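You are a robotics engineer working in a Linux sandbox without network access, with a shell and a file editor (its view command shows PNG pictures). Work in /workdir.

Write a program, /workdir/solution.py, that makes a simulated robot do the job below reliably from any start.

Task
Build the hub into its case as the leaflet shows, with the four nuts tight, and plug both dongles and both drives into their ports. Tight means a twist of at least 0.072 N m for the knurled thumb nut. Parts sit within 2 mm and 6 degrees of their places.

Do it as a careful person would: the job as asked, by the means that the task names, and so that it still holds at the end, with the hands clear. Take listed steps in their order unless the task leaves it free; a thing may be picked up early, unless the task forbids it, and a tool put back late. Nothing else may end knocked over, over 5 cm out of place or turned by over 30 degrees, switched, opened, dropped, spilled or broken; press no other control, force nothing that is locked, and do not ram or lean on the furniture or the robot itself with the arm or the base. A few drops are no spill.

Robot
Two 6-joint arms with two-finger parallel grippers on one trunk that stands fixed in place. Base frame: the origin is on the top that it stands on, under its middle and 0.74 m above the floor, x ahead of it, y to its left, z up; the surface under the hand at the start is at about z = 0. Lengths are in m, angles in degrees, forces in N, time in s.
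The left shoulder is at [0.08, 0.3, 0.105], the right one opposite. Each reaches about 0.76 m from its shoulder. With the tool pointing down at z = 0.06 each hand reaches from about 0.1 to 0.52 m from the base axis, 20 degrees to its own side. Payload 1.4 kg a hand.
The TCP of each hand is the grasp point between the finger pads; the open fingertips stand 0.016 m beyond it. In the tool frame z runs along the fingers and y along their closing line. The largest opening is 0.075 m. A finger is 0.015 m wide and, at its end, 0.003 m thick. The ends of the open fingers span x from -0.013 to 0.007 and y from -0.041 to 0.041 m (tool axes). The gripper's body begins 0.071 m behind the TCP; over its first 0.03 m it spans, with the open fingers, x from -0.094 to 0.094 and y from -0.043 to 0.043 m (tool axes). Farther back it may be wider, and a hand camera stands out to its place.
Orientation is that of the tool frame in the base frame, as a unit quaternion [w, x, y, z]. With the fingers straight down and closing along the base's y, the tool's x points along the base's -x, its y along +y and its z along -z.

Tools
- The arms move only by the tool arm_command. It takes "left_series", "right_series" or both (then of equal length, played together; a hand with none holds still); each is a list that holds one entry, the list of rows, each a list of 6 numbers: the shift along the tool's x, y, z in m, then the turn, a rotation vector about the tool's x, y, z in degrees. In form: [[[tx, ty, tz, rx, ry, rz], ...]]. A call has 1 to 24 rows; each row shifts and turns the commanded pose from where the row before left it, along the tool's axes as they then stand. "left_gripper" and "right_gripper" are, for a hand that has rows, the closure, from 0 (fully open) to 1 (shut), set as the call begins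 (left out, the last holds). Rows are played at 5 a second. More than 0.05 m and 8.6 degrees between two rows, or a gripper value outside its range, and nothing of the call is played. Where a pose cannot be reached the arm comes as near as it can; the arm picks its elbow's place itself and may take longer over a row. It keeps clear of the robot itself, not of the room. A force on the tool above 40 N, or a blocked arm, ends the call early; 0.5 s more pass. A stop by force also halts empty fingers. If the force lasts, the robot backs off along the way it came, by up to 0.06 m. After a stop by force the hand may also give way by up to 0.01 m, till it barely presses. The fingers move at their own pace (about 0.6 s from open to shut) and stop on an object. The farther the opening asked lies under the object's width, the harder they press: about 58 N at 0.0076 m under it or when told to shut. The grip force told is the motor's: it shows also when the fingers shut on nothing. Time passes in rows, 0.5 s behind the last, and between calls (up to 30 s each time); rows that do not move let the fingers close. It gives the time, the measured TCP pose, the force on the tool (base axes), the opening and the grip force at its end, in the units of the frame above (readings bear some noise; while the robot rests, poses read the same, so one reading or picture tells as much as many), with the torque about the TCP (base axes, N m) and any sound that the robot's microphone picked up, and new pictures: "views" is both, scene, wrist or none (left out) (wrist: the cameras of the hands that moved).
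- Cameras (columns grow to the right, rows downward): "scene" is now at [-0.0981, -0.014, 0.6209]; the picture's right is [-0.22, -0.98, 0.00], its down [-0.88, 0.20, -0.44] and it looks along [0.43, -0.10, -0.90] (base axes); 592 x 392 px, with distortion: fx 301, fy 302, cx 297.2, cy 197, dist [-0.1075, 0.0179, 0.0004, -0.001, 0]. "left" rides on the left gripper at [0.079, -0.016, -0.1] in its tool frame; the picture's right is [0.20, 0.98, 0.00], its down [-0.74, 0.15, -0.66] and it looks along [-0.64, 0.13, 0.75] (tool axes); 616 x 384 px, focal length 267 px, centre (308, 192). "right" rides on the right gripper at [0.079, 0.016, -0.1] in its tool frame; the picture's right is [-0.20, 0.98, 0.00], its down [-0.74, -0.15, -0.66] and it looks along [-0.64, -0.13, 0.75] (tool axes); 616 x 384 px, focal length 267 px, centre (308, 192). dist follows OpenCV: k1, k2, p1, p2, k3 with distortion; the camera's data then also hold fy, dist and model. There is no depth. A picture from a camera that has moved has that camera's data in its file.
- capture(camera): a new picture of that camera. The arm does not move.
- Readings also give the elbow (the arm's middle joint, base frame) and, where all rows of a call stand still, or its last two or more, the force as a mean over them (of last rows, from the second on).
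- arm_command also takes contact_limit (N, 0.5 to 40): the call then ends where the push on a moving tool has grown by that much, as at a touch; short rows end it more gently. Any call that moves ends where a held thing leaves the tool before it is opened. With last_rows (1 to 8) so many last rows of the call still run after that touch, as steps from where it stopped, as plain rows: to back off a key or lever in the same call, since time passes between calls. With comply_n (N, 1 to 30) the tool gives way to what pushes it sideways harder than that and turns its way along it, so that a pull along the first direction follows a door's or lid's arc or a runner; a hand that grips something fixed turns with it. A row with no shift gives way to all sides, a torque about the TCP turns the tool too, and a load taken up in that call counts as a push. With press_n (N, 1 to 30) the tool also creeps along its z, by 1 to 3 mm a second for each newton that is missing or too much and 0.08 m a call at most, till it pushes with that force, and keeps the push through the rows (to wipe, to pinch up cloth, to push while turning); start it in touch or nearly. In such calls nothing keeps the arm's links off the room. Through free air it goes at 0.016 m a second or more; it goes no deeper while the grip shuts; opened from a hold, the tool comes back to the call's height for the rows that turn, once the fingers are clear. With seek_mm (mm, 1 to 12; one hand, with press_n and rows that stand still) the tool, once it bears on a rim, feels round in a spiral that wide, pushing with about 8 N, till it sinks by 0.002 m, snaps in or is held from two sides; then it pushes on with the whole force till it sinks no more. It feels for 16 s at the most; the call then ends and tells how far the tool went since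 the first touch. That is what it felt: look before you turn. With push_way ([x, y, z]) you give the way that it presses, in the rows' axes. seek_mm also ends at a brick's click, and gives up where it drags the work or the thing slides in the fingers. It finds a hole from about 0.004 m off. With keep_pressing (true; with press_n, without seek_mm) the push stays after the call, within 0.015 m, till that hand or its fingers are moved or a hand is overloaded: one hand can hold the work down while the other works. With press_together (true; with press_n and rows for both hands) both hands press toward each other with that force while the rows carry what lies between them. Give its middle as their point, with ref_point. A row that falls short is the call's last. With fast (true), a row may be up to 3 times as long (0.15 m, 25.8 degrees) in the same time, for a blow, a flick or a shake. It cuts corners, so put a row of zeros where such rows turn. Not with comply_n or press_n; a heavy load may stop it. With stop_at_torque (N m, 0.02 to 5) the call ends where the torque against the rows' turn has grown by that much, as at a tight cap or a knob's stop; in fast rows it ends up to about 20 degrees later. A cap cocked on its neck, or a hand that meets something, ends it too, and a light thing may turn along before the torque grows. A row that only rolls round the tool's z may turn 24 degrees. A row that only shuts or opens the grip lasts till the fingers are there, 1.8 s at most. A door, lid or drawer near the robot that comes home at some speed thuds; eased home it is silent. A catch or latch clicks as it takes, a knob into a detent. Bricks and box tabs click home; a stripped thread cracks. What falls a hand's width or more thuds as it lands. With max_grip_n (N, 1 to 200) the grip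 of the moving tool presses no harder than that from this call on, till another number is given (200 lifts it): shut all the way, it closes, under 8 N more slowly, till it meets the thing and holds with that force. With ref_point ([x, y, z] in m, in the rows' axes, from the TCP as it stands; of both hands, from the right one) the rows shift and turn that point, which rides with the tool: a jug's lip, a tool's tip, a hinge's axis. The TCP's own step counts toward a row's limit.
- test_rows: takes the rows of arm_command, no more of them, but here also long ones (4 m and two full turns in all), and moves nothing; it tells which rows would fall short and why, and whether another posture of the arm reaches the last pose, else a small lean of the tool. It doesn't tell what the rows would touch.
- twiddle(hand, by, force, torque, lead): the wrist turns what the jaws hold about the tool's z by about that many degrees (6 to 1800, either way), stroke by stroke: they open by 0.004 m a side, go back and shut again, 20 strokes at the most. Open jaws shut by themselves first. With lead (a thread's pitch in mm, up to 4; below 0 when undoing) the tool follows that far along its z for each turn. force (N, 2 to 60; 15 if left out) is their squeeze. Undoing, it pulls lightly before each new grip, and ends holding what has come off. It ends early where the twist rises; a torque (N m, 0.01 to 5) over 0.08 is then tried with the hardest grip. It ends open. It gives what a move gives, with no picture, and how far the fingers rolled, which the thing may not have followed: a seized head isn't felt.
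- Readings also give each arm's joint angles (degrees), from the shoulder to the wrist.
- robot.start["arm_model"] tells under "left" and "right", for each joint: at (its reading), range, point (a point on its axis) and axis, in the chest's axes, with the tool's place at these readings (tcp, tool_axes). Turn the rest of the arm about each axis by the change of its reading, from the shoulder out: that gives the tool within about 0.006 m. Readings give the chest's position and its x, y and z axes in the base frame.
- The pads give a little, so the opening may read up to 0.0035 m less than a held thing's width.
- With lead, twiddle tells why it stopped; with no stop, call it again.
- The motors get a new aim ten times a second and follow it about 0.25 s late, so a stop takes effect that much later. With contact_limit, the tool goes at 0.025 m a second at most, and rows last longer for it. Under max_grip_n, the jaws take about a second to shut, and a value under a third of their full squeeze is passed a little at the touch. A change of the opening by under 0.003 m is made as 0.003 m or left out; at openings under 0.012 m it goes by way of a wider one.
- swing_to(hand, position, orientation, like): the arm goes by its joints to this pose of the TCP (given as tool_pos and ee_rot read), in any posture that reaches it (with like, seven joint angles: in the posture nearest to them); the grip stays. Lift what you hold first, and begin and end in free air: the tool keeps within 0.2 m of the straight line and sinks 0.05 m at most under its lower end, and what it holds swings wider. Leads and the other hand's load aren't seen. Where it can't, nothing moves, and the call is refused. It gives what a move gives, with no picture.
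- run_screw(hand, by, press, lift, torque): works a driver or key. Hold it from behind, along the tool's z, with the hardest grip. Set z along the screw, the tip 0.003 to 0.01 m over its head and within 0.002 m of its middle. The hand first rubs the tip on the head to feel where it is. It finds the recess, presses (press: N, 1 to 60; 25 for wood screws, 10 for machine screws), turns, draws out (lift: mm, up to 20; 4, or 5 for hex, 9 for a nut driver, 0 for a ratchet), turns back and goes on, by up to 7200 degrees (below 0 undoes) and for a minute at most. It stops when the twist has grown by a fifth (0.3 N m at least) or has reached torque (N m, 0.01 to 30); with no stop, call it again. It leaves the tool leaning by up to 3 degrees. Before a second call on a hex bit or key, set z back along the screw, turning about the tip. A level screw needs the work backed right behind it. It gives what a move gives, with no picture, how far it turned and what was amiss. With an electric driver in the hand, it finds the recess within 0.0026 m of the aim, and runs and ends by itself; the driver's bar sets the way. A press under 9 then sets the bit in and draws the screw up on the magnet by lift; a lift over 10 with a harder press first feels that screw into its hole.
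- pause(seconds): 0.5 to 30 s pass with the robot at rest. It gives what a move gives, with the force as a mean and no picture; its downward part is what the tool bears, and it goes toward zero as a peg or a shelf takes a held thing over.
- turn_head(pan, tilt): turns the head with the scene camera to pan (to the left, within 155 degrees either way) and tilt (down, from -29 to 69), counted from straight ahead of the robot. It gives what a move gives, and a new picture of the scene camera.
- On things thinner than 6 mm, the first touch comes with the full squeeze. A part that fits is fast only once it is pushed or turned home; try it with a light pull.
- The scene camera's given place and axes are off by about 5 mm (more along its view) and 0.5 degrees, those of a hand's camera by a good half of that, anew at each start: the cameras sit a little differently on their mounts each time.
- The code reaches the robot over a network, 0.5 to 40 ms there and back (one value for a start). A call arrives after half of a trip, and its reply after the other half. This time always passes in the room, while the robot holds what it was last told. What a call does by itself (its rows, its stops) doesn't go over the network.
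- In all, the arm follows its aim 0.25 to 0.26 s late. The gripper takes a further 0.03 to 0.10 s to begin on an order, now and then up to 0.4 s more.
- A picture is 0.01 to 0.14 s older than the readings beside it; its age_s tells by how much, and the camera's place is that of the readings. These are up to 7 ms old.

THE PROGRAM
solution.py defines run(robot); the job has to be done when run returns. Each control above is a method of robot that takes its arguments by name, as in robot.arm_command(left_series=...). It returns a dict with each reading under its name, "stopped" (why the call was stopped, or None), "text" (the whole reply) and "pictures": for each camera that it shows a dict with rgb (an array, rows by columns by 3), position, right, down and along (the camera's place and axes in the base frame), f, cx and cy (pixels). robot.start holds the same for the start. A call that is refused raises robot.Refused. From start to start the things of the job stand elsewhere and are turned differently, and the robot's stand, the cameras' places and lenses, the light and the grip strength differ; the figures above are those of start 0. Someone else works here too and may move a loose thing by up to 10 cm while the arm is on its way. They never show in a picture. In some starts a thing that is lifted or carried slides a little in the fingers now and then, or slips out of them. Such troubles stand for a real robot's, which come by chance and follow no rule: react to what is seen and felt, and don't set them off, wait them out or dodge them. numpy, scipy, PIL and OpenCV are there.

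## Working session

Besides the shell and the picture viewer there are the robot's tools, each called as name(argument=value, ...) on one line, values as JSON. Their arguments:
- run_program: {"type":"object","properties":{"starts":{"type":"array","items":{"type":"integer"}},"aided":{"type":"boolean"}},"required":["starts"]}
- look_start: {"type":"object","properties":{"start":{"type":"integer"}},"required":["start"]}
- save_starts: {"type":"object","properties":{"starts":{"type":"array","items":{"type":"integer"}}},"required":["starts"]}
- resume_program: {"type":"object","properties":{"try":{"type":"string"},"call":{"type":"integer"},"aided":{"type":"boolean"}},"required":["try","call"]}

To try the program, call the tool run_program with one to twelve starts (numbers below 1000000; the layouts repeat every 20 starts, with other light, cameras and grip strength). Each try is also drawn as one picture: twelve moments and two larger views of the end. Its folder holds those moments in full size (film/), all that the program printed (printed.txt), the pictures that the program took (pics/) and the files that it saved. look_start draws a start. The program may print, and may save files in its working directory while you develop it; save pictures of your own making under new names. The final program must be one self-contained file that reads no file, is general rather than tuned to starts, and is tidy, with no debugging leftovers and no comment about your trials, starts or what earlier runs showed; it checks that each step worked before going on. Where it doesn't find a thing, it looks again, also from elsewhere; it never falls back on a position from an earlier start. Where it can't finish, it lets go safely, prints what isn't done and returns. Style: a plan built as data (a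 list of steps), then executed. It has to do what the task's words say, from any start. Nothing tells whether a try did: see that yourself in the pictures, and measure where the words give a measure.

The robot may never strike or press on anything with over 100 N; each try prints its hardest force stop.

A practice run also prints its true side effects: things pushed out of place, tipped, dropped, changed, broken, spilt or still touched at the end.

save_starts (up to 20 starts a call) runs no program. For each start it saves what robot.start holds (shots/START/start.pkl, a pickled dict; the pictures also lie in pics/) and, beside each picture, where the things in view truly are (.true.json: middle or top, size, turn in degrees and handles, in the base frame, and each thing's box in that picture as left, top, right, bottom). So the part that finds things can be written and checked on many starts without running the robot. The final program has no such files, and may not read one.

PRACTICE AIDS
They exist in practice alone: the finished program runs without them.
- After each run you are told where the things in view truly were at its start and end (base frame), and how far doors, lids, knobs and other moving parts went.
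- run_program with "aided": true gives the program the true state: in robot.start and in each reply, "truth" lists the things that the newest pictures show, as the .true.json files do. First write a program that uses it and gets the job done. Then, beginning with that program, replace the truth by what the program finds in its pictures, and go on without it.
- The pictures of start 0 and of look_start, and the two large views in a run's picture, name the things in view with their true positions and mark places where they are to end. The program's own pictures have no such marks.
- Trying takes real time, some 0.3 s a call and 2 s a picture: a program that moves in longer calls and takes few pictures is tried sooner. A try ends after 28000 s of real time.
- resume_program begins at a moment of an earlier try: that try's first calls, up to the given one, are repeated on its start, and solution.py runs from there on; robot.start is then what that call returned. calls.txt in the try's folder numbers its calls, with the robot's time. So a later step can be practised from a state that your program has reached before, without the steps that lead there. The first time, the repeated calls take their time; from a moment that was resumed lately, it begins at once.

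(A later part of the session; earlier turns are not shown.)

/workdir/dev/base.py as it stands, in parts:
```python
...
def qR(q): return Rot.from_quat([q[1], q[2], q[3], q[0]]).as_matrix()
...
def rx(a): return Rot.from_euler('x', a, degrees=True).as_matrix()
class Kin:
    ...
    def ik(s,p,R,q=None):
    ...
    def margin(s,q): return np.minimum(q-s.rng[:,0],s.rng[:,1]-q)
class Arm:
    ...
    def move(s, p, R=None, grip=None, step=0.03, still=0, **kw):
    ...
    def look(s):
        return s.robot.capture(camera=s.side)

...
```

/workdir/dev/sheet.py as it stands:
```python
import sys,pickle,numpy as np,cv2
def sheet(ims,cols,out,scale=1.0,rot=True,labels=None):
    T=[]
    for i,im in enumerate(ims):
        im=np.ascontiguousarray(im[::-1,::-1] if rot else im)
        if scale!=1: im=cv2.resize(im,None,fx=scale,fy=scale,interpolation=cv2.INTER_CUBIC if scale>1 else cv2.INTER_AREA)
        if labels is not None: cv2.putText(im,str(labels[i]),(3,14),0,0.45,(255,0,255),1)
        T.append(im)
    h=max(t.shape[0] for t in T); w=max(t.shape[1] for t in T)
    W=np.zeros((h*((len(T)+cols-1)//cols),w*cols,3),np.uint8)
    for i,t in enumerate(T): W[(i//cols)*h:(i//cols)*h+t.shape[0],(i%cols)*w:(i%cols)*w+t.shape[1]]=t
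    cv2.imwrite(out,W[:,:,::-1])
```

View /tmp/a.png

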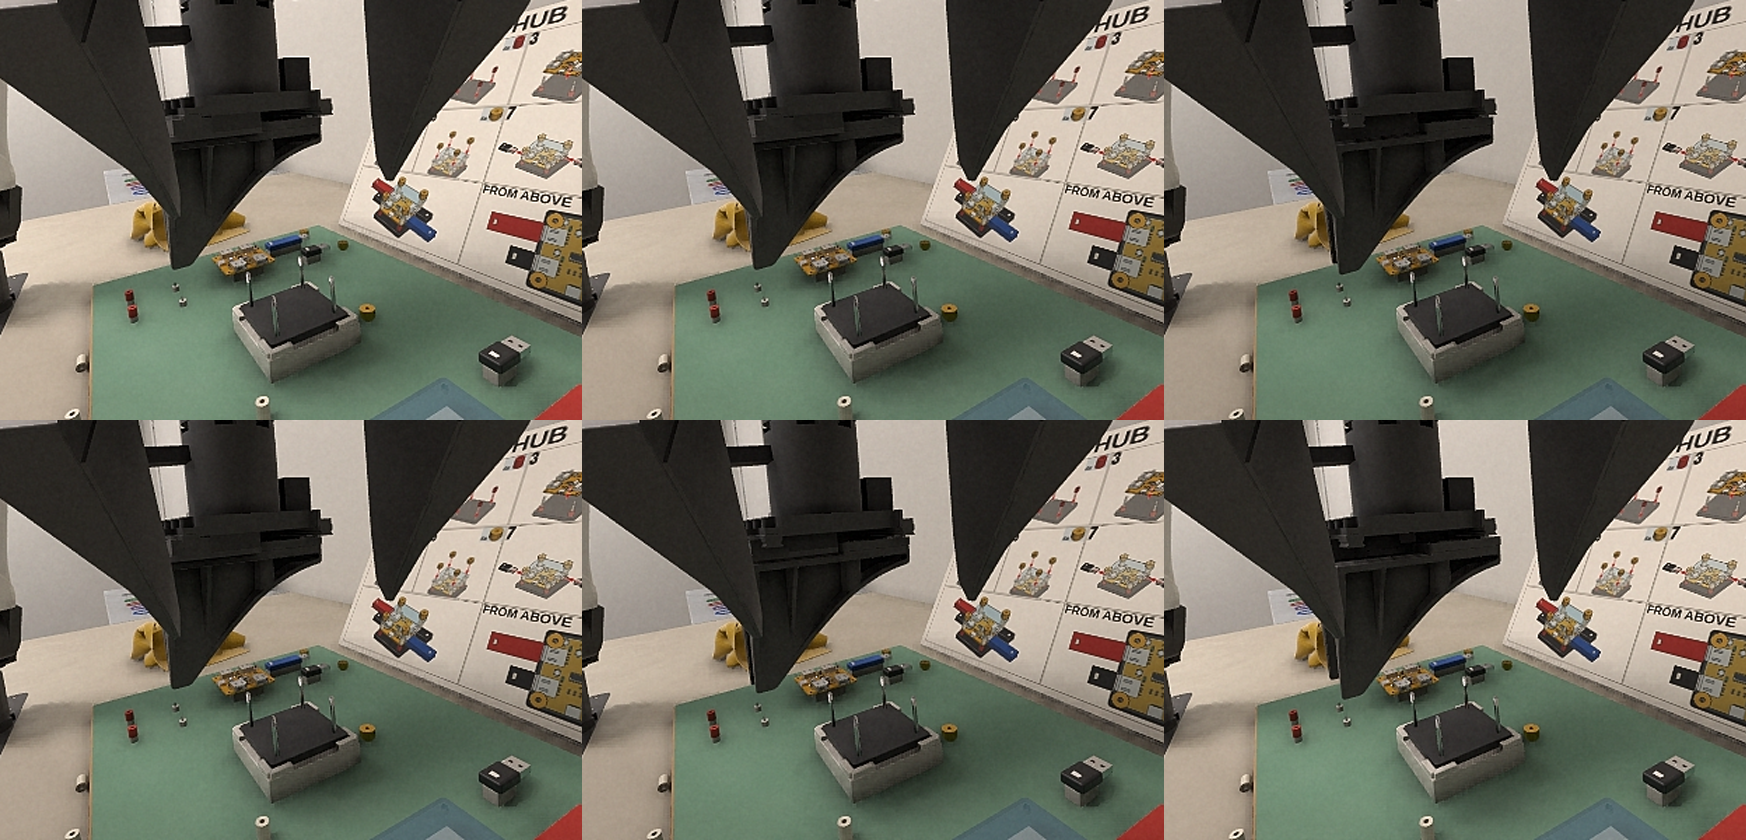

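View /tmp/b.png

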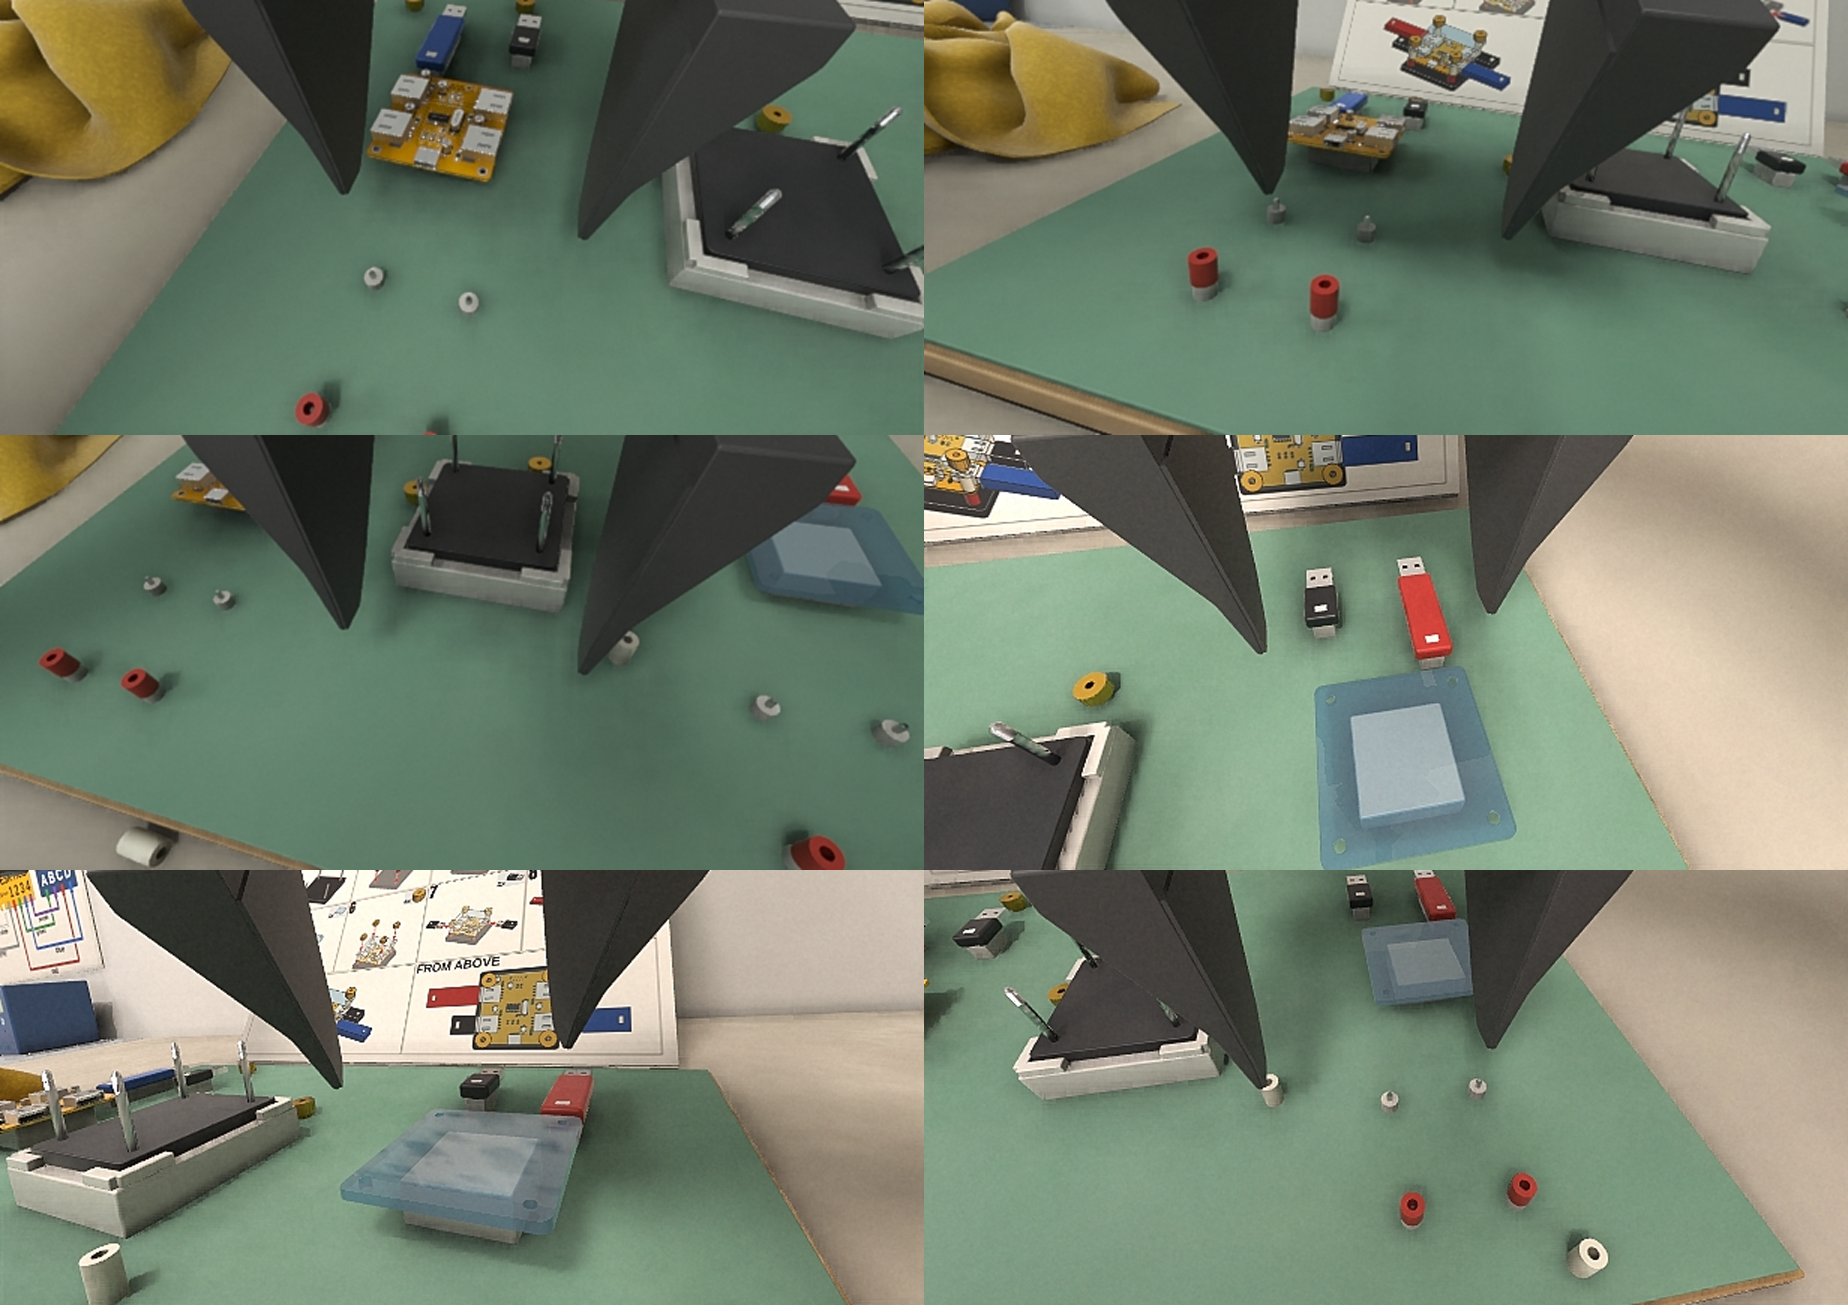

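```bash
cd /workdir && python3 -c "
import sys; sys.path.insert(0,'dev')
from sheet import *
log=pickle.load(open('runs/005_start0/log.pkl','rb'))
sheet([log[i][4]['rgb'] for i in (0,4,8,10)],2,'/tmp/b.png',1.0,rot=False)
"
```

```text
(no output)
```

View /tmp/b.png

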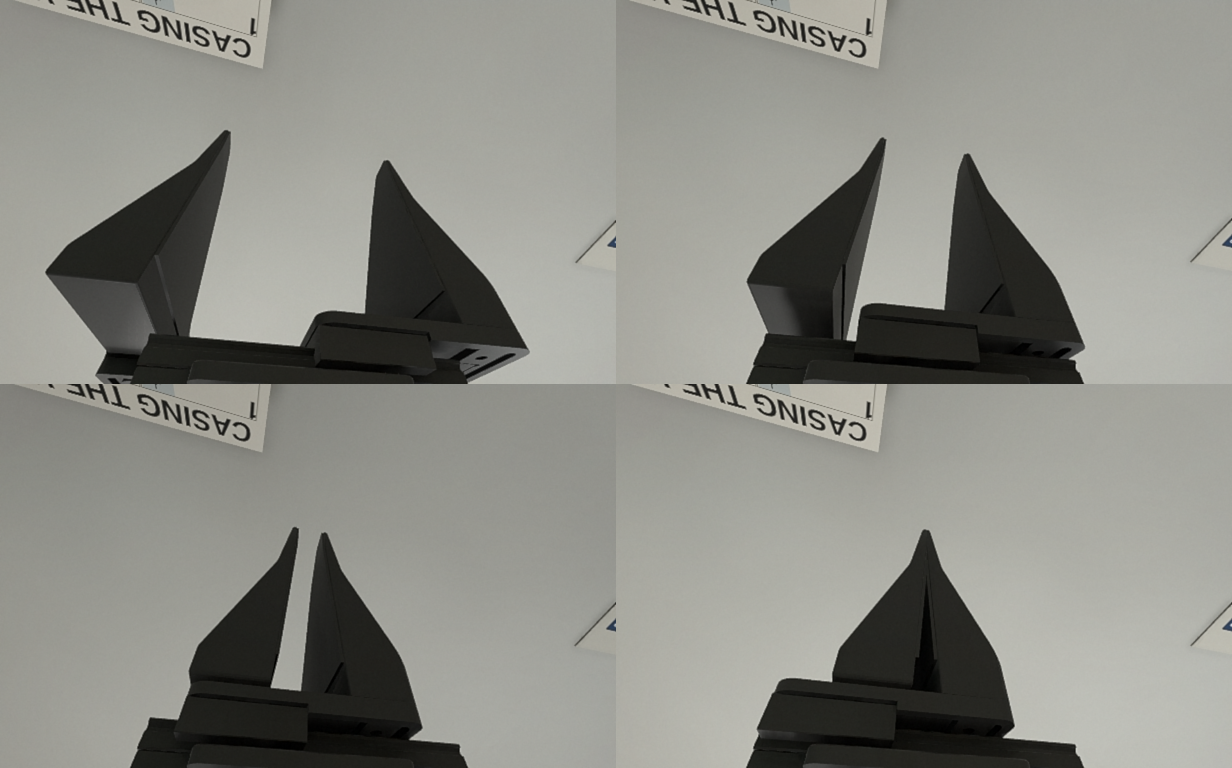

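```bash
cd /workdir && python3 - <<'EOF'
import sys; sys.path.insert(0,'dev')
from base import *
log=pickle.load(open('runs/005_start0/log.pkl','rb'))
for i in (0,4,8,10,1,5,9,11):
    side,p,R,q,c,_=log[i]
    g=cv2.resize(c['rgb'].astype(np.float32).mean(2),None,fx=4,fy=4,interpolation=cv2.INTER_CUBIC)
    bg=np.median(g[500:900,1700:1900])
    m=(g<0.62*bg).astype(np.uint8); m[:400]=0
    cs,_=cv2.findContours(m,cv2.RETR_EXTERNAL,cv2.CHAIN_APPROX_NONE)
    cn=max(cs,key=cv2.contourArea)
    P=(cv2.approxPolyDP(cn,2.5,True)[:,0]+0.5)/4
    print(i,side,[(round(float(a)),round(float(b))) for a,b in P if b<352])
M={'left':[],'right':[]}
for s in range(20):
    st=pickle.load(open(f'shots/{s}/start.pkl','rb'))
    for side in M:
        c=st['pictures'][side]; R=qR(st[side+'_ee_rot']); p=np.array(st[side+'_tool_pos'])
        g=c['rgb'].astype(np.float32).max(2)
        ref=np.median(g[200:260,290:330])
        tips=[]
        for x0,x1 in ((205,260),(365,415)):
            w=cv2.GaussianBlur(g,(0,0),0.7)[105:200,x0:x1]<0.55*ref
            n,lab=cv2.connectedComponents(w.astype(np.uint8)); k=np.bincount(lab[-1][lab[-1]>0]).argmax() if lab[-1].any() else -1
            ys,xs=np.nonzero(lab==k); 
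            tips+= [xs[ys<=ys.min()+1].mean()+x0,ys.min()+105] if len(ys) else [0,0]
        M[side].append(np.r_[R.T@(c['position']-p)*1000,R.T@c['right'],R.T@c['down'],R.T@c['along'],tips])
for side in M:
    A=np.array(M[side]); print(side,A[:,:12].mean(0),A[:,:12].std(0)); print(np.round(A[:,12:]).astype(int).T)
EOF
```

```text
0 left [(46, 271), (46, 274), (106, 350), (497, 348), (491, 347), (519, 348), (528, 350), (500, 299), (490, 283), (484, 275), (413, 198), (390, 162), (388, 160), (383, 162), (377, 176), (376, 180), (372, 216), (365, 312), (365, 314), (332, 311), (319, 314), (315, 318), (299, 347), (190, 337), (189, 333), (191, 323), (219, 204), (229, 155), (231, 132), (227, 130), (225, 130), (200, 157), (192, 164), (68, 245)]
4 left [(131, 279), (131, 282), (152, 333), (150, 335), (148, 343), (144, 348), (466, 350), (468, 348), (468, 345), (443, 283), (432, 267), (373, 193), (354, 155), (352, 154), (349, 154), (348, 156), (342, 174), (337, 207), (330, 293), (328, 310), (270, 304), (258, 303), (251, 305), (247, 307), (245, 310), (240, 341), (240, 341), (232, 341), (230, 339), (261, 196), (270, 140), (267, 138), (264, 139), (246, 166), (241, 173), (145, 255)]
8 left [(421, 346), (422, 343), (404, 282), (396, 266), (342, 187), (328, 151), (326, 149), (321, 150), (316, 173), (311, 209), (301, 306), (299, 307), (271, 304), (271, 304), (279, 269), (297, 164), (299, 145), (295, 143), (292, 145), (277, 178), (199, 261), (189, 287), (191, 303), (179, 334), (177, 336), (152, 334), (150, 334), (148, 343), (144, 348)]
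10 left [(397, 344), (398, 340), (383, 278), (373, 258), (327, 186), (314, 149), (313, 146), (310, 146), (307, 147), (296, 175), (293, 181), (224, 265), (216, 289), (216, 298), (214, 298), (185, 295), (171, 294), (167, 296), (163, 298), (159, 307), (156, 311), (142, 343), (141, 345), (143, 350)]
1 right [(558, 287), (556, 283), (539, 261), (423, 177), (394, 144), (391, 144), (388, 146), (389, 172), (397, 213), (398, 214), (402, 235), (403, 236), (405, 248), (406, 249), (413, 283), (414, 284), (416, 296), (417, 297), (421, 318), (423, 323), (426, 344), (425, 346), (310, 326), (306, 322), (301, 320), (290, 320), (258, 322), (257, 319), (251, 217), (248, 188), (241, 172), (240, 171), (237, 171), (234, 172), (211, 210), (150, 281), (142, 291), (123, 327), (462, 343), (457, 343), (458, 339), (460, 337), (460, 334), (463, 330), (463, 327), (465, 325), (465, 322), (470, 313), (470, 310), (473, 306), (475, 298), (492, 296), (555, 290), (528, 325), (527, 327), (558, 290)]
5 right [(480, 293), (467, 269), (376, 184), (356, 152), (353, 150), (349, 153), (356, 200), (387, 348), (380, 349), (378, 348), (377, 330), (375, 319), (372, 316), (369, 314), (355, 313), (293, 319), (290, 288), (285, 219), (281, 184), (275, 165), (271, 165), (268, 167), (252, 202), (197, 276), (187, 293), (462, 344), (460, 343), (459, 341), (459, 343), (435, 345), (423, 344), (425, 342), (425, 331), (427, 322), (428, 321), (429, 318), (438, 307), (438, 304), (436, 302), (440, 301), (455, 299), (478, 298), (460, 341), (473, 313), (473, 311), (476, 306), (476, 304), (480, 296)]
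9 right [(462, 343), (437, 345), (435, 344), (430, 326), (424, 312), (426, 299), (418, 274), (344, 191), (341, 186), (329, 157), (326, 155), (322, 157), (323, 174), (342, 282), (350, 313), (342, 315), (320, 317), (319, 316), (310, 214), (305, 177), (300, 161), (296, 160), (293, 165), (281, 200), (234, 271), (224, 291), (209, 349), (210, 352)]
11 right [(456, 320), (454, 319), (451, 310), (446, 307), (442, 306), (433, 306), (408, 309), (401, 309), (401, 301), (394, 276), (328, 193), (315, 160), (313, 157), (309, 158), (307, 160), (296, 198), (253, 268), (243, 289), (231, 347), (232, 350)]
left [  78.9222  -16.4036 -100.4599    0.2032    0.9792   -0.0001   -0.7387    0.1532   -0.6564   -0.6427    0.1335    0.7544] [0.6439 0.5734 0.1468 0.0009 0.0002 0.0012 0.0008 0.0011 0.0008 0.0007 0.0011 0.0007]
[[226 236 233 229 237 241 231 224 234 228 228 234 226 231 235 226 234 238 223 234]
 [130 143 149 145 138 135 140 143 138 138 133 142 137 141 142 146 138 141 142 137]
 [386 386 380 381 387 386 379 379 387 379 384 383 383 379 390 380 385 387 378 380]
 [161 169 174 171 166 162 166 170 166 166 161 167 165 167 169 173 165 168 168 164]]
right [  78.8231   16.589  -100.4909   -0.2027    0.9793    0.0007   -0.7388   -0.1524   -0.6565   -0.6427   -0.1336    0.7544] [0.5347 0.5442 0.1397 0.0011 0.0003 0.0012 0.0007 0.0012 0.0009 0.0008 0.0011 0.0008]
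[[237 236 230 232 228 234 234 232 234 240 235 234 236 237 230 238 238 234 230 236]
 [171 168 169 168 165 167 170 170 168 169 170 171 168 168 169 171 173 161 162 171]
 [391 384 378 382 386 383 380 384 379 383 389 380 384 388 372 388 388 384 382 381]
 [144 143 144 142 137 141 144 144 142 143 143 146 143 142 144 145 146 133 135 146]]
```

```bash
mkdir -p /workdir/src && cd /workdir && cat > src/00_head.py <<'EOF'
import itertools

import cv2
import numpy as np
from scipy.spatial import ConvexHull
from scipy.spatial.transform import Rotation

# All lengths are in mm and all angles in degrees, except in the calls to the robot.

# ---------------------------------------------------------------- poses


def frame(rot=None, pos=(0, 0, 0)):
    pose = np.eye(4)
    if rot is not None:
        pose[:3, :3] = rot
    pose[:3, 3] = pos
    return pose


def turn(vector):
    return Rotation.from_rotvec(np.array(vector, float), degrees=True).as_matrix()


def turn_of(rot):
    return Rotation.from_matrix(rot[:3, :3]).as_rotvec(degrees=True)


def shift(x=0.0, y=0.0, z=0.0):
    return frame(None, (x, y, z))


def spin(x=0.0, y=0.0, z=0.0):
    return frame(turn((x, y, z)))


def inv(pose):
    return frame(pose[:3, :3].T, -pose[:3, :3].T @ pose[:3, 3])


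def apply(pose, points):
    return np.asarray(points, float) @ pose[:3, :3].T + pose[:3, 3]


def twist(change):
    """The pose for three shifts and a rotation vector."""
    return frame(turn(change[3:]), change[:3])


def twist_of(pose):
    return np.r_[pose[:3, 3], turn_of(pose)]


def yaw_of(pose):
    return np.degrees(np.arctan2(pose[1, 0], pose[0, 0]))


def unit(vector):
    return vector / (np.linalg.norm(vector, axis=-1, keepdims=True) + 1e-12)

EOF
cat > src/10_solids.py <<'EOF'

# ---------------------------------------------------------------- shapes


class Solid:
    """A convex piece of one colour. A piece that is not `sharp` only hides others and takes up room."""

    def __init__(self, points, colour, top=None, sharp=True):
        points = np.asarray(points, float)
        hull = ConvexHull(points)
        planes, face = np.unique(np.round(hull.equations, 6) + 0.0, axis=0, return_inverse=True)
        self.points, self.planes, self.sharp = points[hull.vertices], planes, sharp
        self.colours = np.tile(np.array(colour, float), (len(planes), 1))
        if top is not None:
            self.colours[planes[:, 2] > 0.99] = top
        edges = [(*np.delete(hull.simplices[i], k), face[i], face[j])
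                 for i, beside in enumerate(hull.neighbors) for k, j in enumerate(beside) if face[i] < face[j]]
        edges = np.array(edges)
        self.ends, self.sides = points[edges[:, :2]], edges[:, 2:]
        self.painted = np.any(self.colours[self.sides[:, 0]] != self.colours[self.sides[:, 1]], axis=1)

    def cast(self, origin, rays):
        """Depth at which each ray enters (inf for a miss), and the colour there."""
        height = self.planes[:, :3] @ origin + self.planes[:, 3]
        slope = rays @ self.planes[:, :3].T
        slope[slope == 0] = 1e-12
        depth = -height / slope
        enter = np.where(slope < 0, depth, -np.inf)
        face, near = enter.argmax(1), enter.max(1)
        far = np.where(slope > 0, depth, np.inf).min(1)
        return np.where((near < far) & (near > 0), near, np.inf), self.colours[face]

    def distance(self, points):
        """A lower bound on the distance of points from the piece (below zero inside)."""
        return (points @ self.planes[:, :3].T + self.planes[:, 3]).max(1)


def prism(outline, bottom, height, colour, **style):
    return Solid([(x, y, z) for x, y in outline for z in (bottom, height)], colour, **style)


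def box(xs, ys, zs, colour, **style):
    return Solid(list(itertools.product(xs, ys, zs)), colour, **style)


def ring(radius, x=0.0, y=0.0, count=24):
    angles = np.arange(count) * 2 * np.pi / count
    return np.c_[x + radius * np.cos(angles), y + radius * np.sin(angles)]


def rounded(half_x, half_y, radius, x=0.0, y=0.0):
    corners = itertools.product((radius - half_x, half_x - radius), (radius - half_y, half_y - radius))
    return np.vstack([ring(radius, x + dx, y + dy, 16) for dx, dy in corners])


class Body:
    """Solids that move together, with their pose in the world or, if `held`, in the tool frame."""

    def __init__(self, kind, solids, pose, held=False):
        self.kind, self.solids, self.pose, self.held = kind, solids, pose, held

EOF
cat > src/30_view.py <<'EOF'

# ---------------------------------------------------------------- pictures


def tone(rgb):
    """Log brightness and two log colour ratios: their differences do not depend on the light."""
    logs = np.log(np.asarray(rgb, np.float32) + 12)
    return np.stack([logs.mean(-1), logs[..., 0] - logs[..., 1], logs[..., 2] - logs[..., 1]], -1)


TONE_TRUST = 1 / np.array([0.3, 0.12, 0.12]) ** 2


class Outline:
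    """Points on the visible edges of bodies, each with the change of tone expected across it."""

    def __init__(self, owner, points, along, contrast, side):
        self.owner, self.points, self.along, self.contrast, self.side = owner, points, along, contrast, side

    def pick(self, keep):
        return Outline(*(field[keep] for field in (self.owner, self.points, self.along, self.contrast, self.side)))


class View:
    """One picture, with the camera's pose in the world and (for a hand camera) on its tool."""

    def __init__(self, picture, pose=None, mount=None):
        self.rgb = np.asarray(picture['rgb'], np.float32)
        self.size = np.array(self.rgb.shape[1::-1])
        self.focal = np.array([picture['f'], picture.get('fy', picture['f'])])
        self.centre = np.array([picture['cx'], picture['cy']]) - 0.5
        if np.any(picture.get('dist', 0)):
            lens = np.array([[self.focal[0], 0, self.centre[0]], [0, self.focal[1], self.centre[1]], [0, 0, 1]])
            self.rgb = cv2.undistort(self.rgb, lens, np.array(picture['dist'], float))
        axes = Rotation.from_matrix(np.c_[picture['right'], picture['down'], picture['along']]).as_matrix()
        self.given = frame(axes, 1000 * np.array(picture['position']))
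        self.pose = self.given if pose is None else pose
        self.mount = mount

    def relative(self, body):
        return inv(self.mount if body.held else self.pose) @ body.pose

    def pixels(self, points):
        return points[..., :2] / np.maximum(points[..., 2:], 1e-3) * self.focal + self.centre

    def rays(self, pixels):
        return np.concatenate([(pixels - self.centre) / self.focal, np.ones(pixels.shape[:-1] + (1,))], -1)

    def inside(self, pixels, margin=0):
        return np.all((pixels >= margin) & (pixels <= self.size - 1 - margin), axis=-1)

    def sample(self, pixels, image=None):
        pixels = pixels.astype(np.float32)
        image = self.rgb if image is None else image
        return cv2.remap(image, pixels[..., 0], pixels[..., 1], cv2.INTER_LINEAR, borderMode=cv2.BORDER_REPLICATE)

    def cast(self, bodies, pixels):
        """Depth, colour and index of the body that the model shows at each pixel."""
        depth, colour, owner = np.full(len(pixels), np.inf), np.zeros((len(pixels), 3)), np.full(len(pixels), -1)
        rays, (u, v) = self.rays(pixels), pixels.T.copy()
        for index, body in enumerate(bodies):
            pose = self.relative(body)
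            origin = inv(pose)[:3, 3]
            for solid in body.solids:
                corners = apply(pose, solid.points)
                if corners[:, 2].max() < 1:
                    continue
                near = np.arange(len(pixels))
                if corners[:, 2].min() > 1:
                    spots = self.pixels(corners)
                    (left, top), (right, bottom) = spots.min(0), spots.max(0)
                    near = np.flatnonzero((u >= left) & (u <= right) & (v >= top) & (v <= bottom))
                if len(near):
                    found, paint = solid.cast(origin, rays[near] @ pose[:3, :3])
                    nearer = found < depth[near]
                    near = near[nearer]
                    depth[near], colour[near], owner[near] = found[nearer], paint[nearer], index
        return depth, colour, owner

    def outline(self, bodies, wanted, spacing=3.0, gap=2.0):
        """The edges of the `wanted` bodies that should show clearly, given all `bodies`."""
        parts = []
        for index, body in enumerate(bodies):
            if body not in wanted:
                continue
            pose = self.relative(body)
            origin = inv(pose)[:3, 3]
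            ends = []
            for solid in body.solids:
                if solid.sharp:
                    front = (solid.planes[:, :3] @ origin + solid.planes[:, 3] > 0)[solid.sides]
                    ends.append(solid.ends[(front[:, 0] != front[:, 1]) | (front.all(1) & solid.painted)])
            if not ends:
                continue
            ends = np.concatenate(ends)
            along = ends[:, 1] - ends[:, 0]
            cuts = np.ceil(np.linalg.norm(along, axis=1) / 12).astype(int)
            edge = np.repeat(np.arange(len(ends)), cuts)
            along = along[edge] / cuts[edge, None]
            first = ends[edge, 0] + along * (np.arange(len(edge)) - (np.cumsum(cuts) - cuts)[edge])[:, None]
            a, b = apply(pose, first), apply(pose, first + along)
            length = np.linalg.norm(self.pixels(a) - self.pixels(b), axis=1)
            length *= (np.minimum(a[:, 2], b[:, 2]) > 15) & self.inside(self.pixels((a + b) / 2), -40)
            total = np.cumsum(length)
            marks = np.arange(spacing / 2, total[-1], spacing)
            edge = np.searchsorted(total, marks)
            points = first[edge] + along[edge] * (1 - (total[edge] - marks) / length[edge])[:, None]
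            parts.append((np.full(len(edge), index), points, unit(along[edge])))
        if not parts:
            parts = [(np.zeros(0, int), np.zeros((0, 3)), np.zeros((0, 3)))]
        owner, points, along = (np.concatenate(field) for field in zip(*parts))
        line = Outline(owner, points, along, np.zeros((len(owner), 3)), np.ones(len(owner)))
        spots, normals, placed = self.place(bodies, line)
        offsets = np.array([-gap, -0.3, 0.3, gap])
        probes = spots[:, None] + offsets[:, None] * normals[:, None]
        depth, colour, _ = self.cast(bodies, probes.reshape(-1, 2))
        depth, colour = depth.reshape(-1, 4) - placed[:, 2:], colour.reshape(-1, 4, 3)
        line.contrast = tone(colour[:, 2]) - tone(colour[:, 1])
        line.side = np.where(np.abs(depth[:, 1]) < np.abs(depth[:, 2]), 1.0, -1.0)
        seen = (depth[:, 1:3].min(1) > -1.5) & (np.abs(depth[:, 1:3]).min(1) < 2.5) & np.isfinite(depth).all(1)
        clean = np.all((colour[:, 0] == colour[:, 1]) & (colour[:, 2] == colour[:, 3]), axis=1)
        return line.pick(seen & clean & (line.contrast ** 2 @ TONE_TRUST > 2) & self.inside(spots, 3))

    def place(self, bodies, line):
        """Where the outline's points fall in the picture, the normals there, and the points in camera axes."""
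        poses = np.array([self.relative(body) for body in bodies])[line.owner]
        points = np.einsum('nij,nj->ni', poses[:, :3, :3], line.points) + poses[:, :3, 3]
        spots = self.pixels(points)
        tangent = unit(self.pixels(points + 0.1 * np.einsum('nij,nj->ni', poses[:, :3, :3], line.along)) - spots)
        return spots, tangent[:, ::-1] * (1, -1), points

    def edges(self, spots, normals, contrast, reach):
        """How far along each normal the expected edge lies, and how clear it is (0 to 1)."""
        if not len(spots):
            return np.zeros(0), np.zeros(0)
        steps = np.arange(-reach - 3, reach + 3.01, 0.5)
        probes = spots[:, None] + steps[:, None] * normals[:, None]
        aside = (normals[:, ::-1] * (0.7, -0.7))[:, None]
        profile = (self.sample(probes - aside) + self.sample(probes + aside)) / 2
        tones = tone(profile)
        change = tones[:, 8:-4] - tones[:, 4:-8]
        match = np.einsum('nsk,nk->ns', change, contrast * TONE_TRUST) / (contrast ** 2 @ TONE_TRUST)[:, None]
        peak = np.zeros(match.shape, bool)
        peak[:, 1:-1] = (match[:, 1:-1] >= match[:, :-2]) & (match[:, 1:-1] > match[:, 2:])
        merit = np.clip(match, 0, 0.6) * peak * np.exp(-0.5 * (steps[6:-6] / reach) ** 2)
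        best, rows = merit.argmax(1), np.arange(len(spots))
        window = profile[rows[:, None], best[:, None] + np.arange(2, 11)]
        slope = np.einsum('nsk,nk->ns', np.diff(window, axis=1), window[:, -2] - window[:, 1])
        slope = np.maximum(slope - 0.2 * slope.max(1, keepdims=True), 0) + 1e-9
        offset = steps[best + 6] + slope @ np.arange(-1.75, 2, 0.5) / slope.sum(1)
        clear = np.clip(match[rows, best] * peak[rows, best] / 0.3 - 0.4, 0, 1)
        return offset, clear * self.inside(spots + offset[:, None] * normals, 2)

    def agreement(self, spots, normals, contrast):
        """How well the picture shows the expected edges at spots (trials by points), from 0 to 1 for each."""
        tones = tone(cv2.GaussianBlur(self.rgb, (0, 0), 1.0))
        change = self.sample(spots + 2 * normals, tones) - self.sample(spots - 2 * normals, tones)
        match = (change * contrast * TONE_TRUST).sum(-1) / (contrast ** 2 @ TONE_TRUST)
        return np.clip(match / 0.6, -0.3, 1) * self.inside(spots, 2)

EOF
cat > dev/lib.py <<'EOF'
import glob, pickle, sys, json
sys.path.insert(0,'/workdir/dev')
for _f in sorted(glob.glob('/workdir/src/*.py')): exec(compile(open(_f).read(), _f, 'exec'))
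from sheet import sheet
np.set_printoptions(precision=2, suppress=True, linewidth=200)
def overlay(view,bodies,wanted=None,scale=3,crop=None,reach=None,gap=0.4):
    line=view.outline(bodies,bodies if wanted is None else wanted,spacing=2.0,gap=gap)
    sp,n,_=view.place(bodies,line)
    im=cv2.resize(np.clip(view.rgb,0,255).astype(np.uint8),None,fx=scale,fy=scale,interpolation=cv2.INTER_CUBIC)
    for p in sp:
        x,y=np.round((p+0.5)*scale-0.5).astype(int); im[y:y+1+(scale>2),x:x+1+(scale>2)]=(255,0,255)
    if crop is not None: im=im[max(0,int(crop[1]*scale)):int(crop[3]*scale),max(0,int(crop[0]*scale)):int(crop[2]*scale)]
    return im
def zoom(view,point,half,scale,bodies=None,**k):
    c=np.round(view.pixels(apply(inv(view.pose),point))).astype(int)
    hx,hy=(half,half) if np.isscalar(half) else half
    return overlay(view,bodies if bodies else [Body('x',[],np.eye(4))],scale=scale,crop=(c[0]-hx,c[1]-hy,c[0]+hx,c[1]+hy),**k)
EOF
cat > /tmp/tri.py <<'EOF'
exec(open('/workdir/dev/lib.py').read())
Rm=Rotation.from_matrix(np.c_[[0.2030,0.9792,0],[-0.7387,0.1528,-0.6564],[-0.6427,0.1335,0.7544]]).as_matrix()
Cm=np.array([78.9,-16.5,-100.5])
def tri(obs,sgn):
    A=np.zeros((3,3));b=np.zeros(3)
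    for (u,v),w in zip(obs,(74.9,37.5,11.2,0)):
        d=unit(Rm@np.array([(u-308)/266.6,(v-192)/266.6,1])); P=np.eye(3)-np.outer(d,d); A+=P; b+=P@(Cm-np.array([0,sgn*w/2,0]))
    return np.linalg.solve(A,b)
for n,o,s in [('A tip outer',[(225,130),(264,139),(292,145),(307,147)],-1),('A tip in',[(231,132),(270,140),(299,145),(310,146)],-1),('A kink',[(196,161),(243,170),(277,178),(294,179)],-1),('A upper',[(68,245),(145,255),(199,261),(224,265)],-1),('A top',[(46,272),(131,280),(189,287),(216,289)],-1),
 ('B tip in',[(383,162),(349,154),(321,150)],1),('B tip out',[(390,162),(354,155),(328,151),(314,149)],1),('B far tip',[(377,177),(342,174),(316,173)],1),('B far 2',[(372,216),(337,207),(311,209)],1),('B kink',[(413,198),(373,193),(342,187),(327,186)],1),('B upper',[(487,279),(438,273),(400,272),(378,268)],1),('B base',[(528,350),(468,347),(422,344),(398,341)],1),('B inner base',[(365,314),(328,310),(301,306)],1),('B slider',[(317,315),(247,307),(191,303),(163,298)],1)]:
    print(n,tri(o,s))
EOF
python3 /tmp/tri.py
```

```text
A tip outer [14.26 -4.32  7.7 ]
A tip in [12.97 -1.84 10.32]
A kink [ 13.8   -9.26 -17.4 ]
A upper [ 15.21 -26.33 -59.93]
A top [ 14.67 -26.66 -66.8 ]
B tip in [12.51 -1.63  9.79]
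B tip out [14.49  0.31  6.76]
B far tip [ 2.68 -2.05  6.76]
B far 2 [-10.33  -2.09  -6.16]
B kink [ 13.09   5.48 -17.14]
B upper [ 13.63  19.81 -53.91]
B base [ 13.11  20.57 -74.62]
B inner base [-42.8   -0.27 -41.2 ]
B slider [ 12.29 -37.4  -69.45]
```

```bash
cd /workdir && cat >> src/30_view.py <<'EOF'

class Fit:
    """Finds the numbers for which `put` lays the wanted bodies' outlines on the edges in the views.

    `spread` is what is known of the numbers beforehand: their deviations about zero, or their covariance.
    """

    def __init__(self, views, bodies, wanted, put, spread, first=None, reaches=(5, 3, 2, 1.5), spacing=3.0, gap=2.0):
        spread = np.asarray(spread, float)
        prior = np.linalg.inv(spread) if spread.ndim == 2 else np.diag(spread ** -2)
        values = np.zeros(len(prior)) if first is None else np.array(first, float)
        for reach in reaches:
            put(values)
            lines = [view.outline(bodies, wanted, spacing, gap) for view in views]
            placed = [view.place(bodies, line)[:2] for view, line in zip(views, lines)]
            found = [view.edges(*place, line.contrast, reach) for view, line, place in zip(views, lines, placed)]
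            spots, normals = (np.concatenate(field) for field in zip(*placed))
            offset, clear = (np.concatenate(field) for field in zip(*found))
            slopes = np.zeros((len(spots), len(values)))
            for k, nudge in enumerate(0.01 * np.eye(len(values))):
                put(values + nudge)
                moved = np.concatenate([view.place(bodies, line)[0] for view, line in zip(views, lines)])
                slopes[:, k] = ((moved - spots) * normals).sum(1) / 0.01
            step = np.zeros(len(values))
            for scale in np.geomspace(reach, max(reach / 4, 0.45), 6):
                weight = clear / (1 + ((offset - slopes @ step) / scale) ** 2) ** 2 / 0.5 ** 2 * spacing / 3
                information = (slopes.T * weight) @ slopes + prior
                step = np.linalg.solve(information, (slopes.T * weight) @ offset - prior @ values)
            values = values + step
        put(values)
        self.values, self.covariance, self.lines = values, np.linalg.inv(information), lines
        self.left_over, self.clear = offset - slopes @ step, clear
        self.good = (np.abs(self.left_over) < 0.8) & (clear > 0.3)
        self.count, self.share = int(self.good.sum()), self.good.sum() / max(len(self.good), 1)

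EOF
cat > /tmp/fing.py <<'EOF'
exec(open('/workdir/dev/lib.py').read())
from scipy.optimize import least_squares
from scipy.sparse import lil_matrix
Rm=Rotation.from_matrix(np.c_[[0.2030,0.9792,0],[-0.7387,0.1528,-0.6564],[-0.6427,0.1335,0.7544]]).as_matrix()
MO={'left':frame(Rm,[78.9,-16.5,-100.5]),'right':frame(np.diag([1,-1,1])@Rm@np.diag([-1,1,1]),[78.9,16.5,-100.5])}
V=np.array([(6,0,16),(6,2.0,16),(-4,0,13.5),(-4,2,13.5),(7,0.3,-11),(7,7.4,-11),(-24,0.3,-11),(-24,4,-11),(-16,0,0),(7,1.5,-50),(7,22,-50),(-62,1.5,-50),(-62,10,-50)],float)
P1=[0,1,2,3,4,5,6,7,8];P2=[4,5,6,7,9,10,11,12]
DARK=(48,48,46)
def bodies(V,w):
    out=[]
    for s in (-1,1):
        W=V*(1,s,1)
        out.append(Body('f',[Solid(W[P1],DARK),Solid(W[P2],DARK),box((-60,9),(-12*s,28*s),(-80,-46),DARK,sharp=False)],shift(y=s*w/2),True))
    return out+[Body('back',[box((-5000,5000),(-5000,5000),(900,901),(150,145,135),sharp=False),box((-901,-900),(-5000,5000),(-5000,5000),(150,145,135),sharp=False)],np.eye(4),True)]
data=[]
log=pickle.load(open('/workdir/runs/005_start0/log.pkl','rb'))
for i in range(12): data.append((0,log[i][0],[74.9,56.2,37.5,18.7,11.2,0][i//2],log[i][4],i//2))
for s in range(1,20):
    st=pickle.load(open(f'/workdir/shots/{s}/start.pkl','rb'))
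    for side in MO: data.append((s,side,74.9,st['pictures'][side],0))
keys=sorted({(d[0],d[1]) for d in data}); M=np.zeros((len(keys),6)); SIG=np.array([2,2,3,.3,.3,.3]); dW=np.zeros((2,6))
for rnd in range(3):
    obs=[]
    for s,side,w,pic,gi in data:
        k=keys.index((s,side)); v=View(pic,mount=MO[side]); B=bodies(V,w+dW[int(side=='right'),gi]*(gi>0))
        def put(t): v.mount=MO[side]@twist(t)
        f=Fit([v],B,B[:2],put,SIG,first=M[k],reaches=(12,8,5,3,2) if rnd==0 else (3,2),spacing=2.0)
        if gi==0: M[k]=f.values
        line=v.outline(B,B[:2],1.5); sp,n,_=v.place(B,line); o,c=v.edges(sp,n,line.contrast,2.5)
        obs.append((sp+o[:,None]*n)[c>0.5])
    V0=V.copy() if rnd==0 else V0
    def res(x):
        Vx=x[:V.size].reshape(-1,3); Mx=x[V.size:-12].reshape(-1,6); dw=x[-12:].reshape(2,6); r=[]
        for (s,side,w,pic,gi),O in zip(data,obs):
            T=inv(MO[side]@twist(Mx[keys.index((s,side))])); D=[]
            for sg in (-1,1):
                q=apply(T,Vx*(1,sg,1)+(0,sg*(w+dw[int(side=='right'),gi]*(gi>0))/2,0)); uv=q[:,:2]/q[:,2:]*266.6+(307.5,191.5)
                for P in (P1,P2):
                    e=ConvexHull(uv[P]).equations; D.append((O@e[:,:2].T+e[:,2]).max(1))
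            r.append(np.min(D,0)*(1.0 if s==0 else 0.6))
        return np.concatenate(r+[(Mx/SIG).ravel()*0.3,(Vx-V0).ravel()*0.05,dw.ravel()*0.3])
    x0=np.r_[V.ravel(),M.ravel(),dW.ravel()]; n=len(res(x0)); S=lil_matrix((n,len(x0)),dtype=int); S[:,:V.size]=1; S[:,-12:]=1; a=0
    for d,O in zip(data,obs):
        k=keys.index((d[0],d[1])); S[a:a+len(O),V.size+6*k:V.size+6*k+6]=1; a+=len(O)
    for j in range(M.size): S[a+j,V.size+j]=1
    from scipy.optimize._numdiff import approx_derivative, group_columns
    G=group_columns(S); x=x0
    for it in range(12):
        r=res(x); J=approx_derivative(res,x,method='2-point',abs_step=1e-3,sparsity=(S,G)).toarray(); wt=np.ones(n); wt[:a]=1/(1+(r[:a]/0.4)**2)
        x=x-0.8*np.linalg.solve((J.T*wt)@J+0.05*np.eye(len(x)),(J.T*wt)@r)
    V=x[:V.size].reshape(-1,3); M=x[V.size:-12].reshape(-1,6); dW=x[-12:].reshape(2,6)
    print('med',np.median(np.abs(r[:a])),np.percentile(np.abs(r[:a]),90))
print(V.tolist().__repr__()[:0],np.round(V,2).tolist()); print(M.mean(0),M.std(0),M[:2],dW)
pickle.dump((V,M,keys),open('/tmp/fing.pkl','wb'))
ims=[]
for i in (0,8,9):
    s,side,w,pic,gi=data[i]; v=View(pic,mount=MO[side]@twist(M[keys.index((s,side))])); ims.append(overlay(v,bodies(V,w+dW[int(side=='right'),gi]*(gi>0)),scale=6,crop=(360,140,420,230) if i==0 else (275,130,345,220)))
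sheet(ims,3,'/tmp/a.png',rot=False)
EOF
time python3 /tmp/fing.py
```

```text
med 0.0414611203065192 0.11924500506619436
med 0.043129432188720784 0.11947590854580653
med 0.04274684237842621 0.12000405226979183
 [[6.3, -0.43, 13.36], [6.65, 2.22, 13.81], [-4.0, -0.4, 13.41], [-4.0, 2.0, 13.5], [6.63, -0.43, -0.53], [6.92, 6.98, -13.51], [-26.58, 0.3, -11.47], [-23.48, 2.64, -9.67], [-16.29, -0.39, -0.08], [3.4, 2.43, -49.74], [7.11, 22.11, -49.96], [-61.37, 2.56, -50.52], [-62.0, 10.0, -50.0]]
[-0.08  0.05  0.06  0.01 -0.09 -0.01] [1.69 1.67 3.46 0.16 0.16 0.17] [[ 1.06  2.58  8.6  -0.06 -0.23 -0.43]
 [-3.3  -2.12  3.01 -0.01  0.14 -0.03]] [[ 0.   -0.03  0.92  1.01  0.65 -1.23]
 [ 0.   -0.07  0.9   0.99  0.62 -1.21]]
real	0m36.283s
user	0m39.486s
sys	0m1.253s
```

View /tmp/a.png

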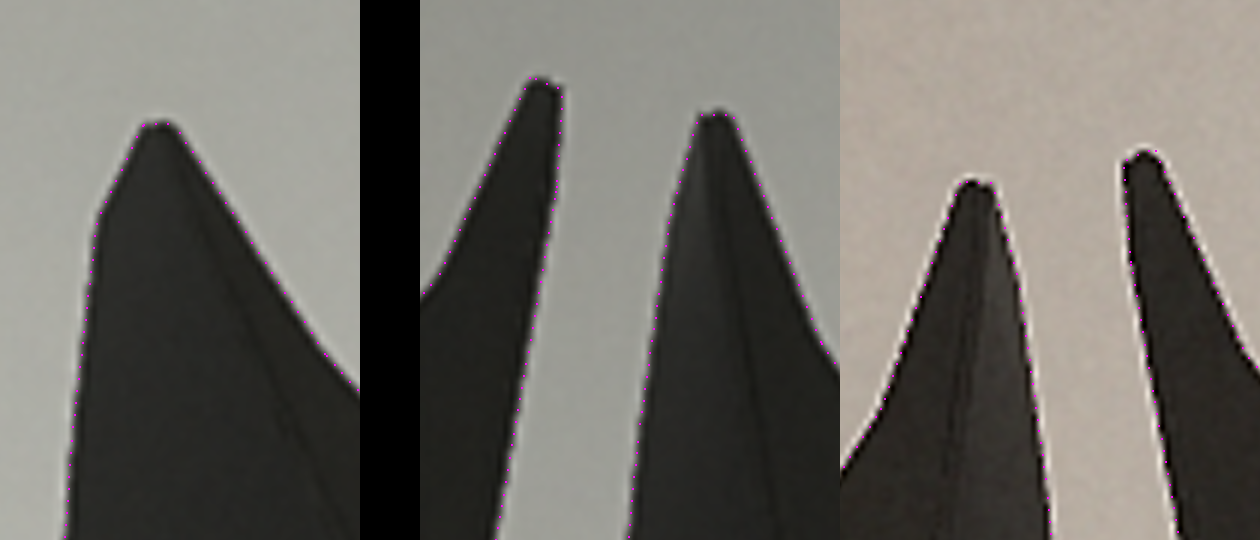

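```bash
cd /workdir && df -h . | tail -1 && cat > dev/rec.py <<'EOF'
import pickle as _pk
class Rec:
    """Development only: records every call."""
    def __init__(s, robot):
        s._r = robot; s.start = robot.start; s.Refused = robot.Refused
        s.log = [('start', {}, s._slim(robot.start))]; s.notes = []
    def _slim(s, r):
        d = dict(r); d['pictures'] = {k: {a: b for a, b in p.items() if a != 'rgb'} for k, p in r.get('pictures', {}).items()}
        return d
    def __getattr__(s, name):
        f = getattr(s._r, name)
        def g(**k):
            r = f(**k); s.log.append((name, k, s._slim(r))); return r
        return g
    def save(s): _pk.dump((s.log, s.notes), open('rec.pkl', 'wb'))
EOF
cat >> dev/lib.py <<'EOF'
def load(run):
    d=glob.glob(f'/workdir/runs/{run:03d}_*')[0] if isinstance(run,int) else run
    log,notes=pickle.load(open(d+'/rec.pkl','rb'))
    files={c:sorted(glob.glob(f'{d}/pics/*_{c}.png'),key=lambda f:int(f.split('/')[-1].split('_')[0])) for c in ('left','right','scene')}
    for c in files:
        have=[e[2]['pictures'][c] for e in log if c in e[2]['pictures']]
        for p,f in zip(have[::-1],files[c][::-1]): p['file']=f
    return log,notes
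def pic(p): return dict(p,rgb=cv2.imread(p['file'])[:,:,::-1].copy())
EOF
cat dev/base.py dev/rec.py > solution.py && cat >> solution.py <<'EOF'
def run(robot):
    robot = Rec(robot)
    L = Arm(robot, 'left'); Rr = Arm(robot, 'right')
    B = np.array([t for t in robot.start['truth'] if t['name'] == 'case kit board'][0]['centre']); B[2] = 0
    rng = np.random.default_rng(int(B[1] * 1000) + 500)
    for A, s in ((L, 1), (Rr, -1)):
        A.move([0.36, s * 0.3, 0.11], pose(0, 10))
        for g in (0, 0.3, 0.6, 0.8, 0.9, 1.0):
            A.move(A.cp, grip=g, still=4); A.look()
        n = 0
        while n < 26:
            p = B + [rng.uniform(-0.14, 0.08), s * rng.uniform(-0.17, 0.17), rng.uniform(0.09, 0.11)]
            if n % 2 == 0: p = B + [rng.uniform(-0.03, 0.04), rng.uniform(-0.04, 0.04), rng.uniform(0.088, 0.10)]
            R = pose(-s * rng.uniform(-40, 120), rng.uniform(-10, 35)) @ rx(rng.uniform(-12, 12))
            rv = Rot.from_matrix(A.cR.T @ R).as_rotvec(); ok = True; q = A.q[Kin.IDX]
            for t in np.linspace(0.1, 1, 10):
                q, o = A.K.ik(A.cp + t * (p - A.cp), A.cR @ Rot.from_rotvec(rv * t).as_matrix(), q)
                ok &= o and A.K.margin(q).min() > 4
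            if not ok or p[1] * s < -0.12: continue
            A.move(p, R, grip=[0.0, 0.9, 0.5][n % 3], still=2); A.look(); n += 1
        A.move([0.3, s * 0.1, 0.11], pose(-s * 30, 10), still=2)
        if s == 1:
            for ax in range(3):
                for d in [1] * 12 + [-1] * 16 + [1] * 4:
                    A.move(A.cp + d * 0.0005 * np.eye(3)[ax]); robot.notes.append((A.cp, A.cR, len(robot.log) - 1))
        A.move([0.3, s * 0.32, 0.13], pose(0, 10))
    robot.save()
EOF
```

```text
/dev/vda        252G  1.5G   80G   2% /
```

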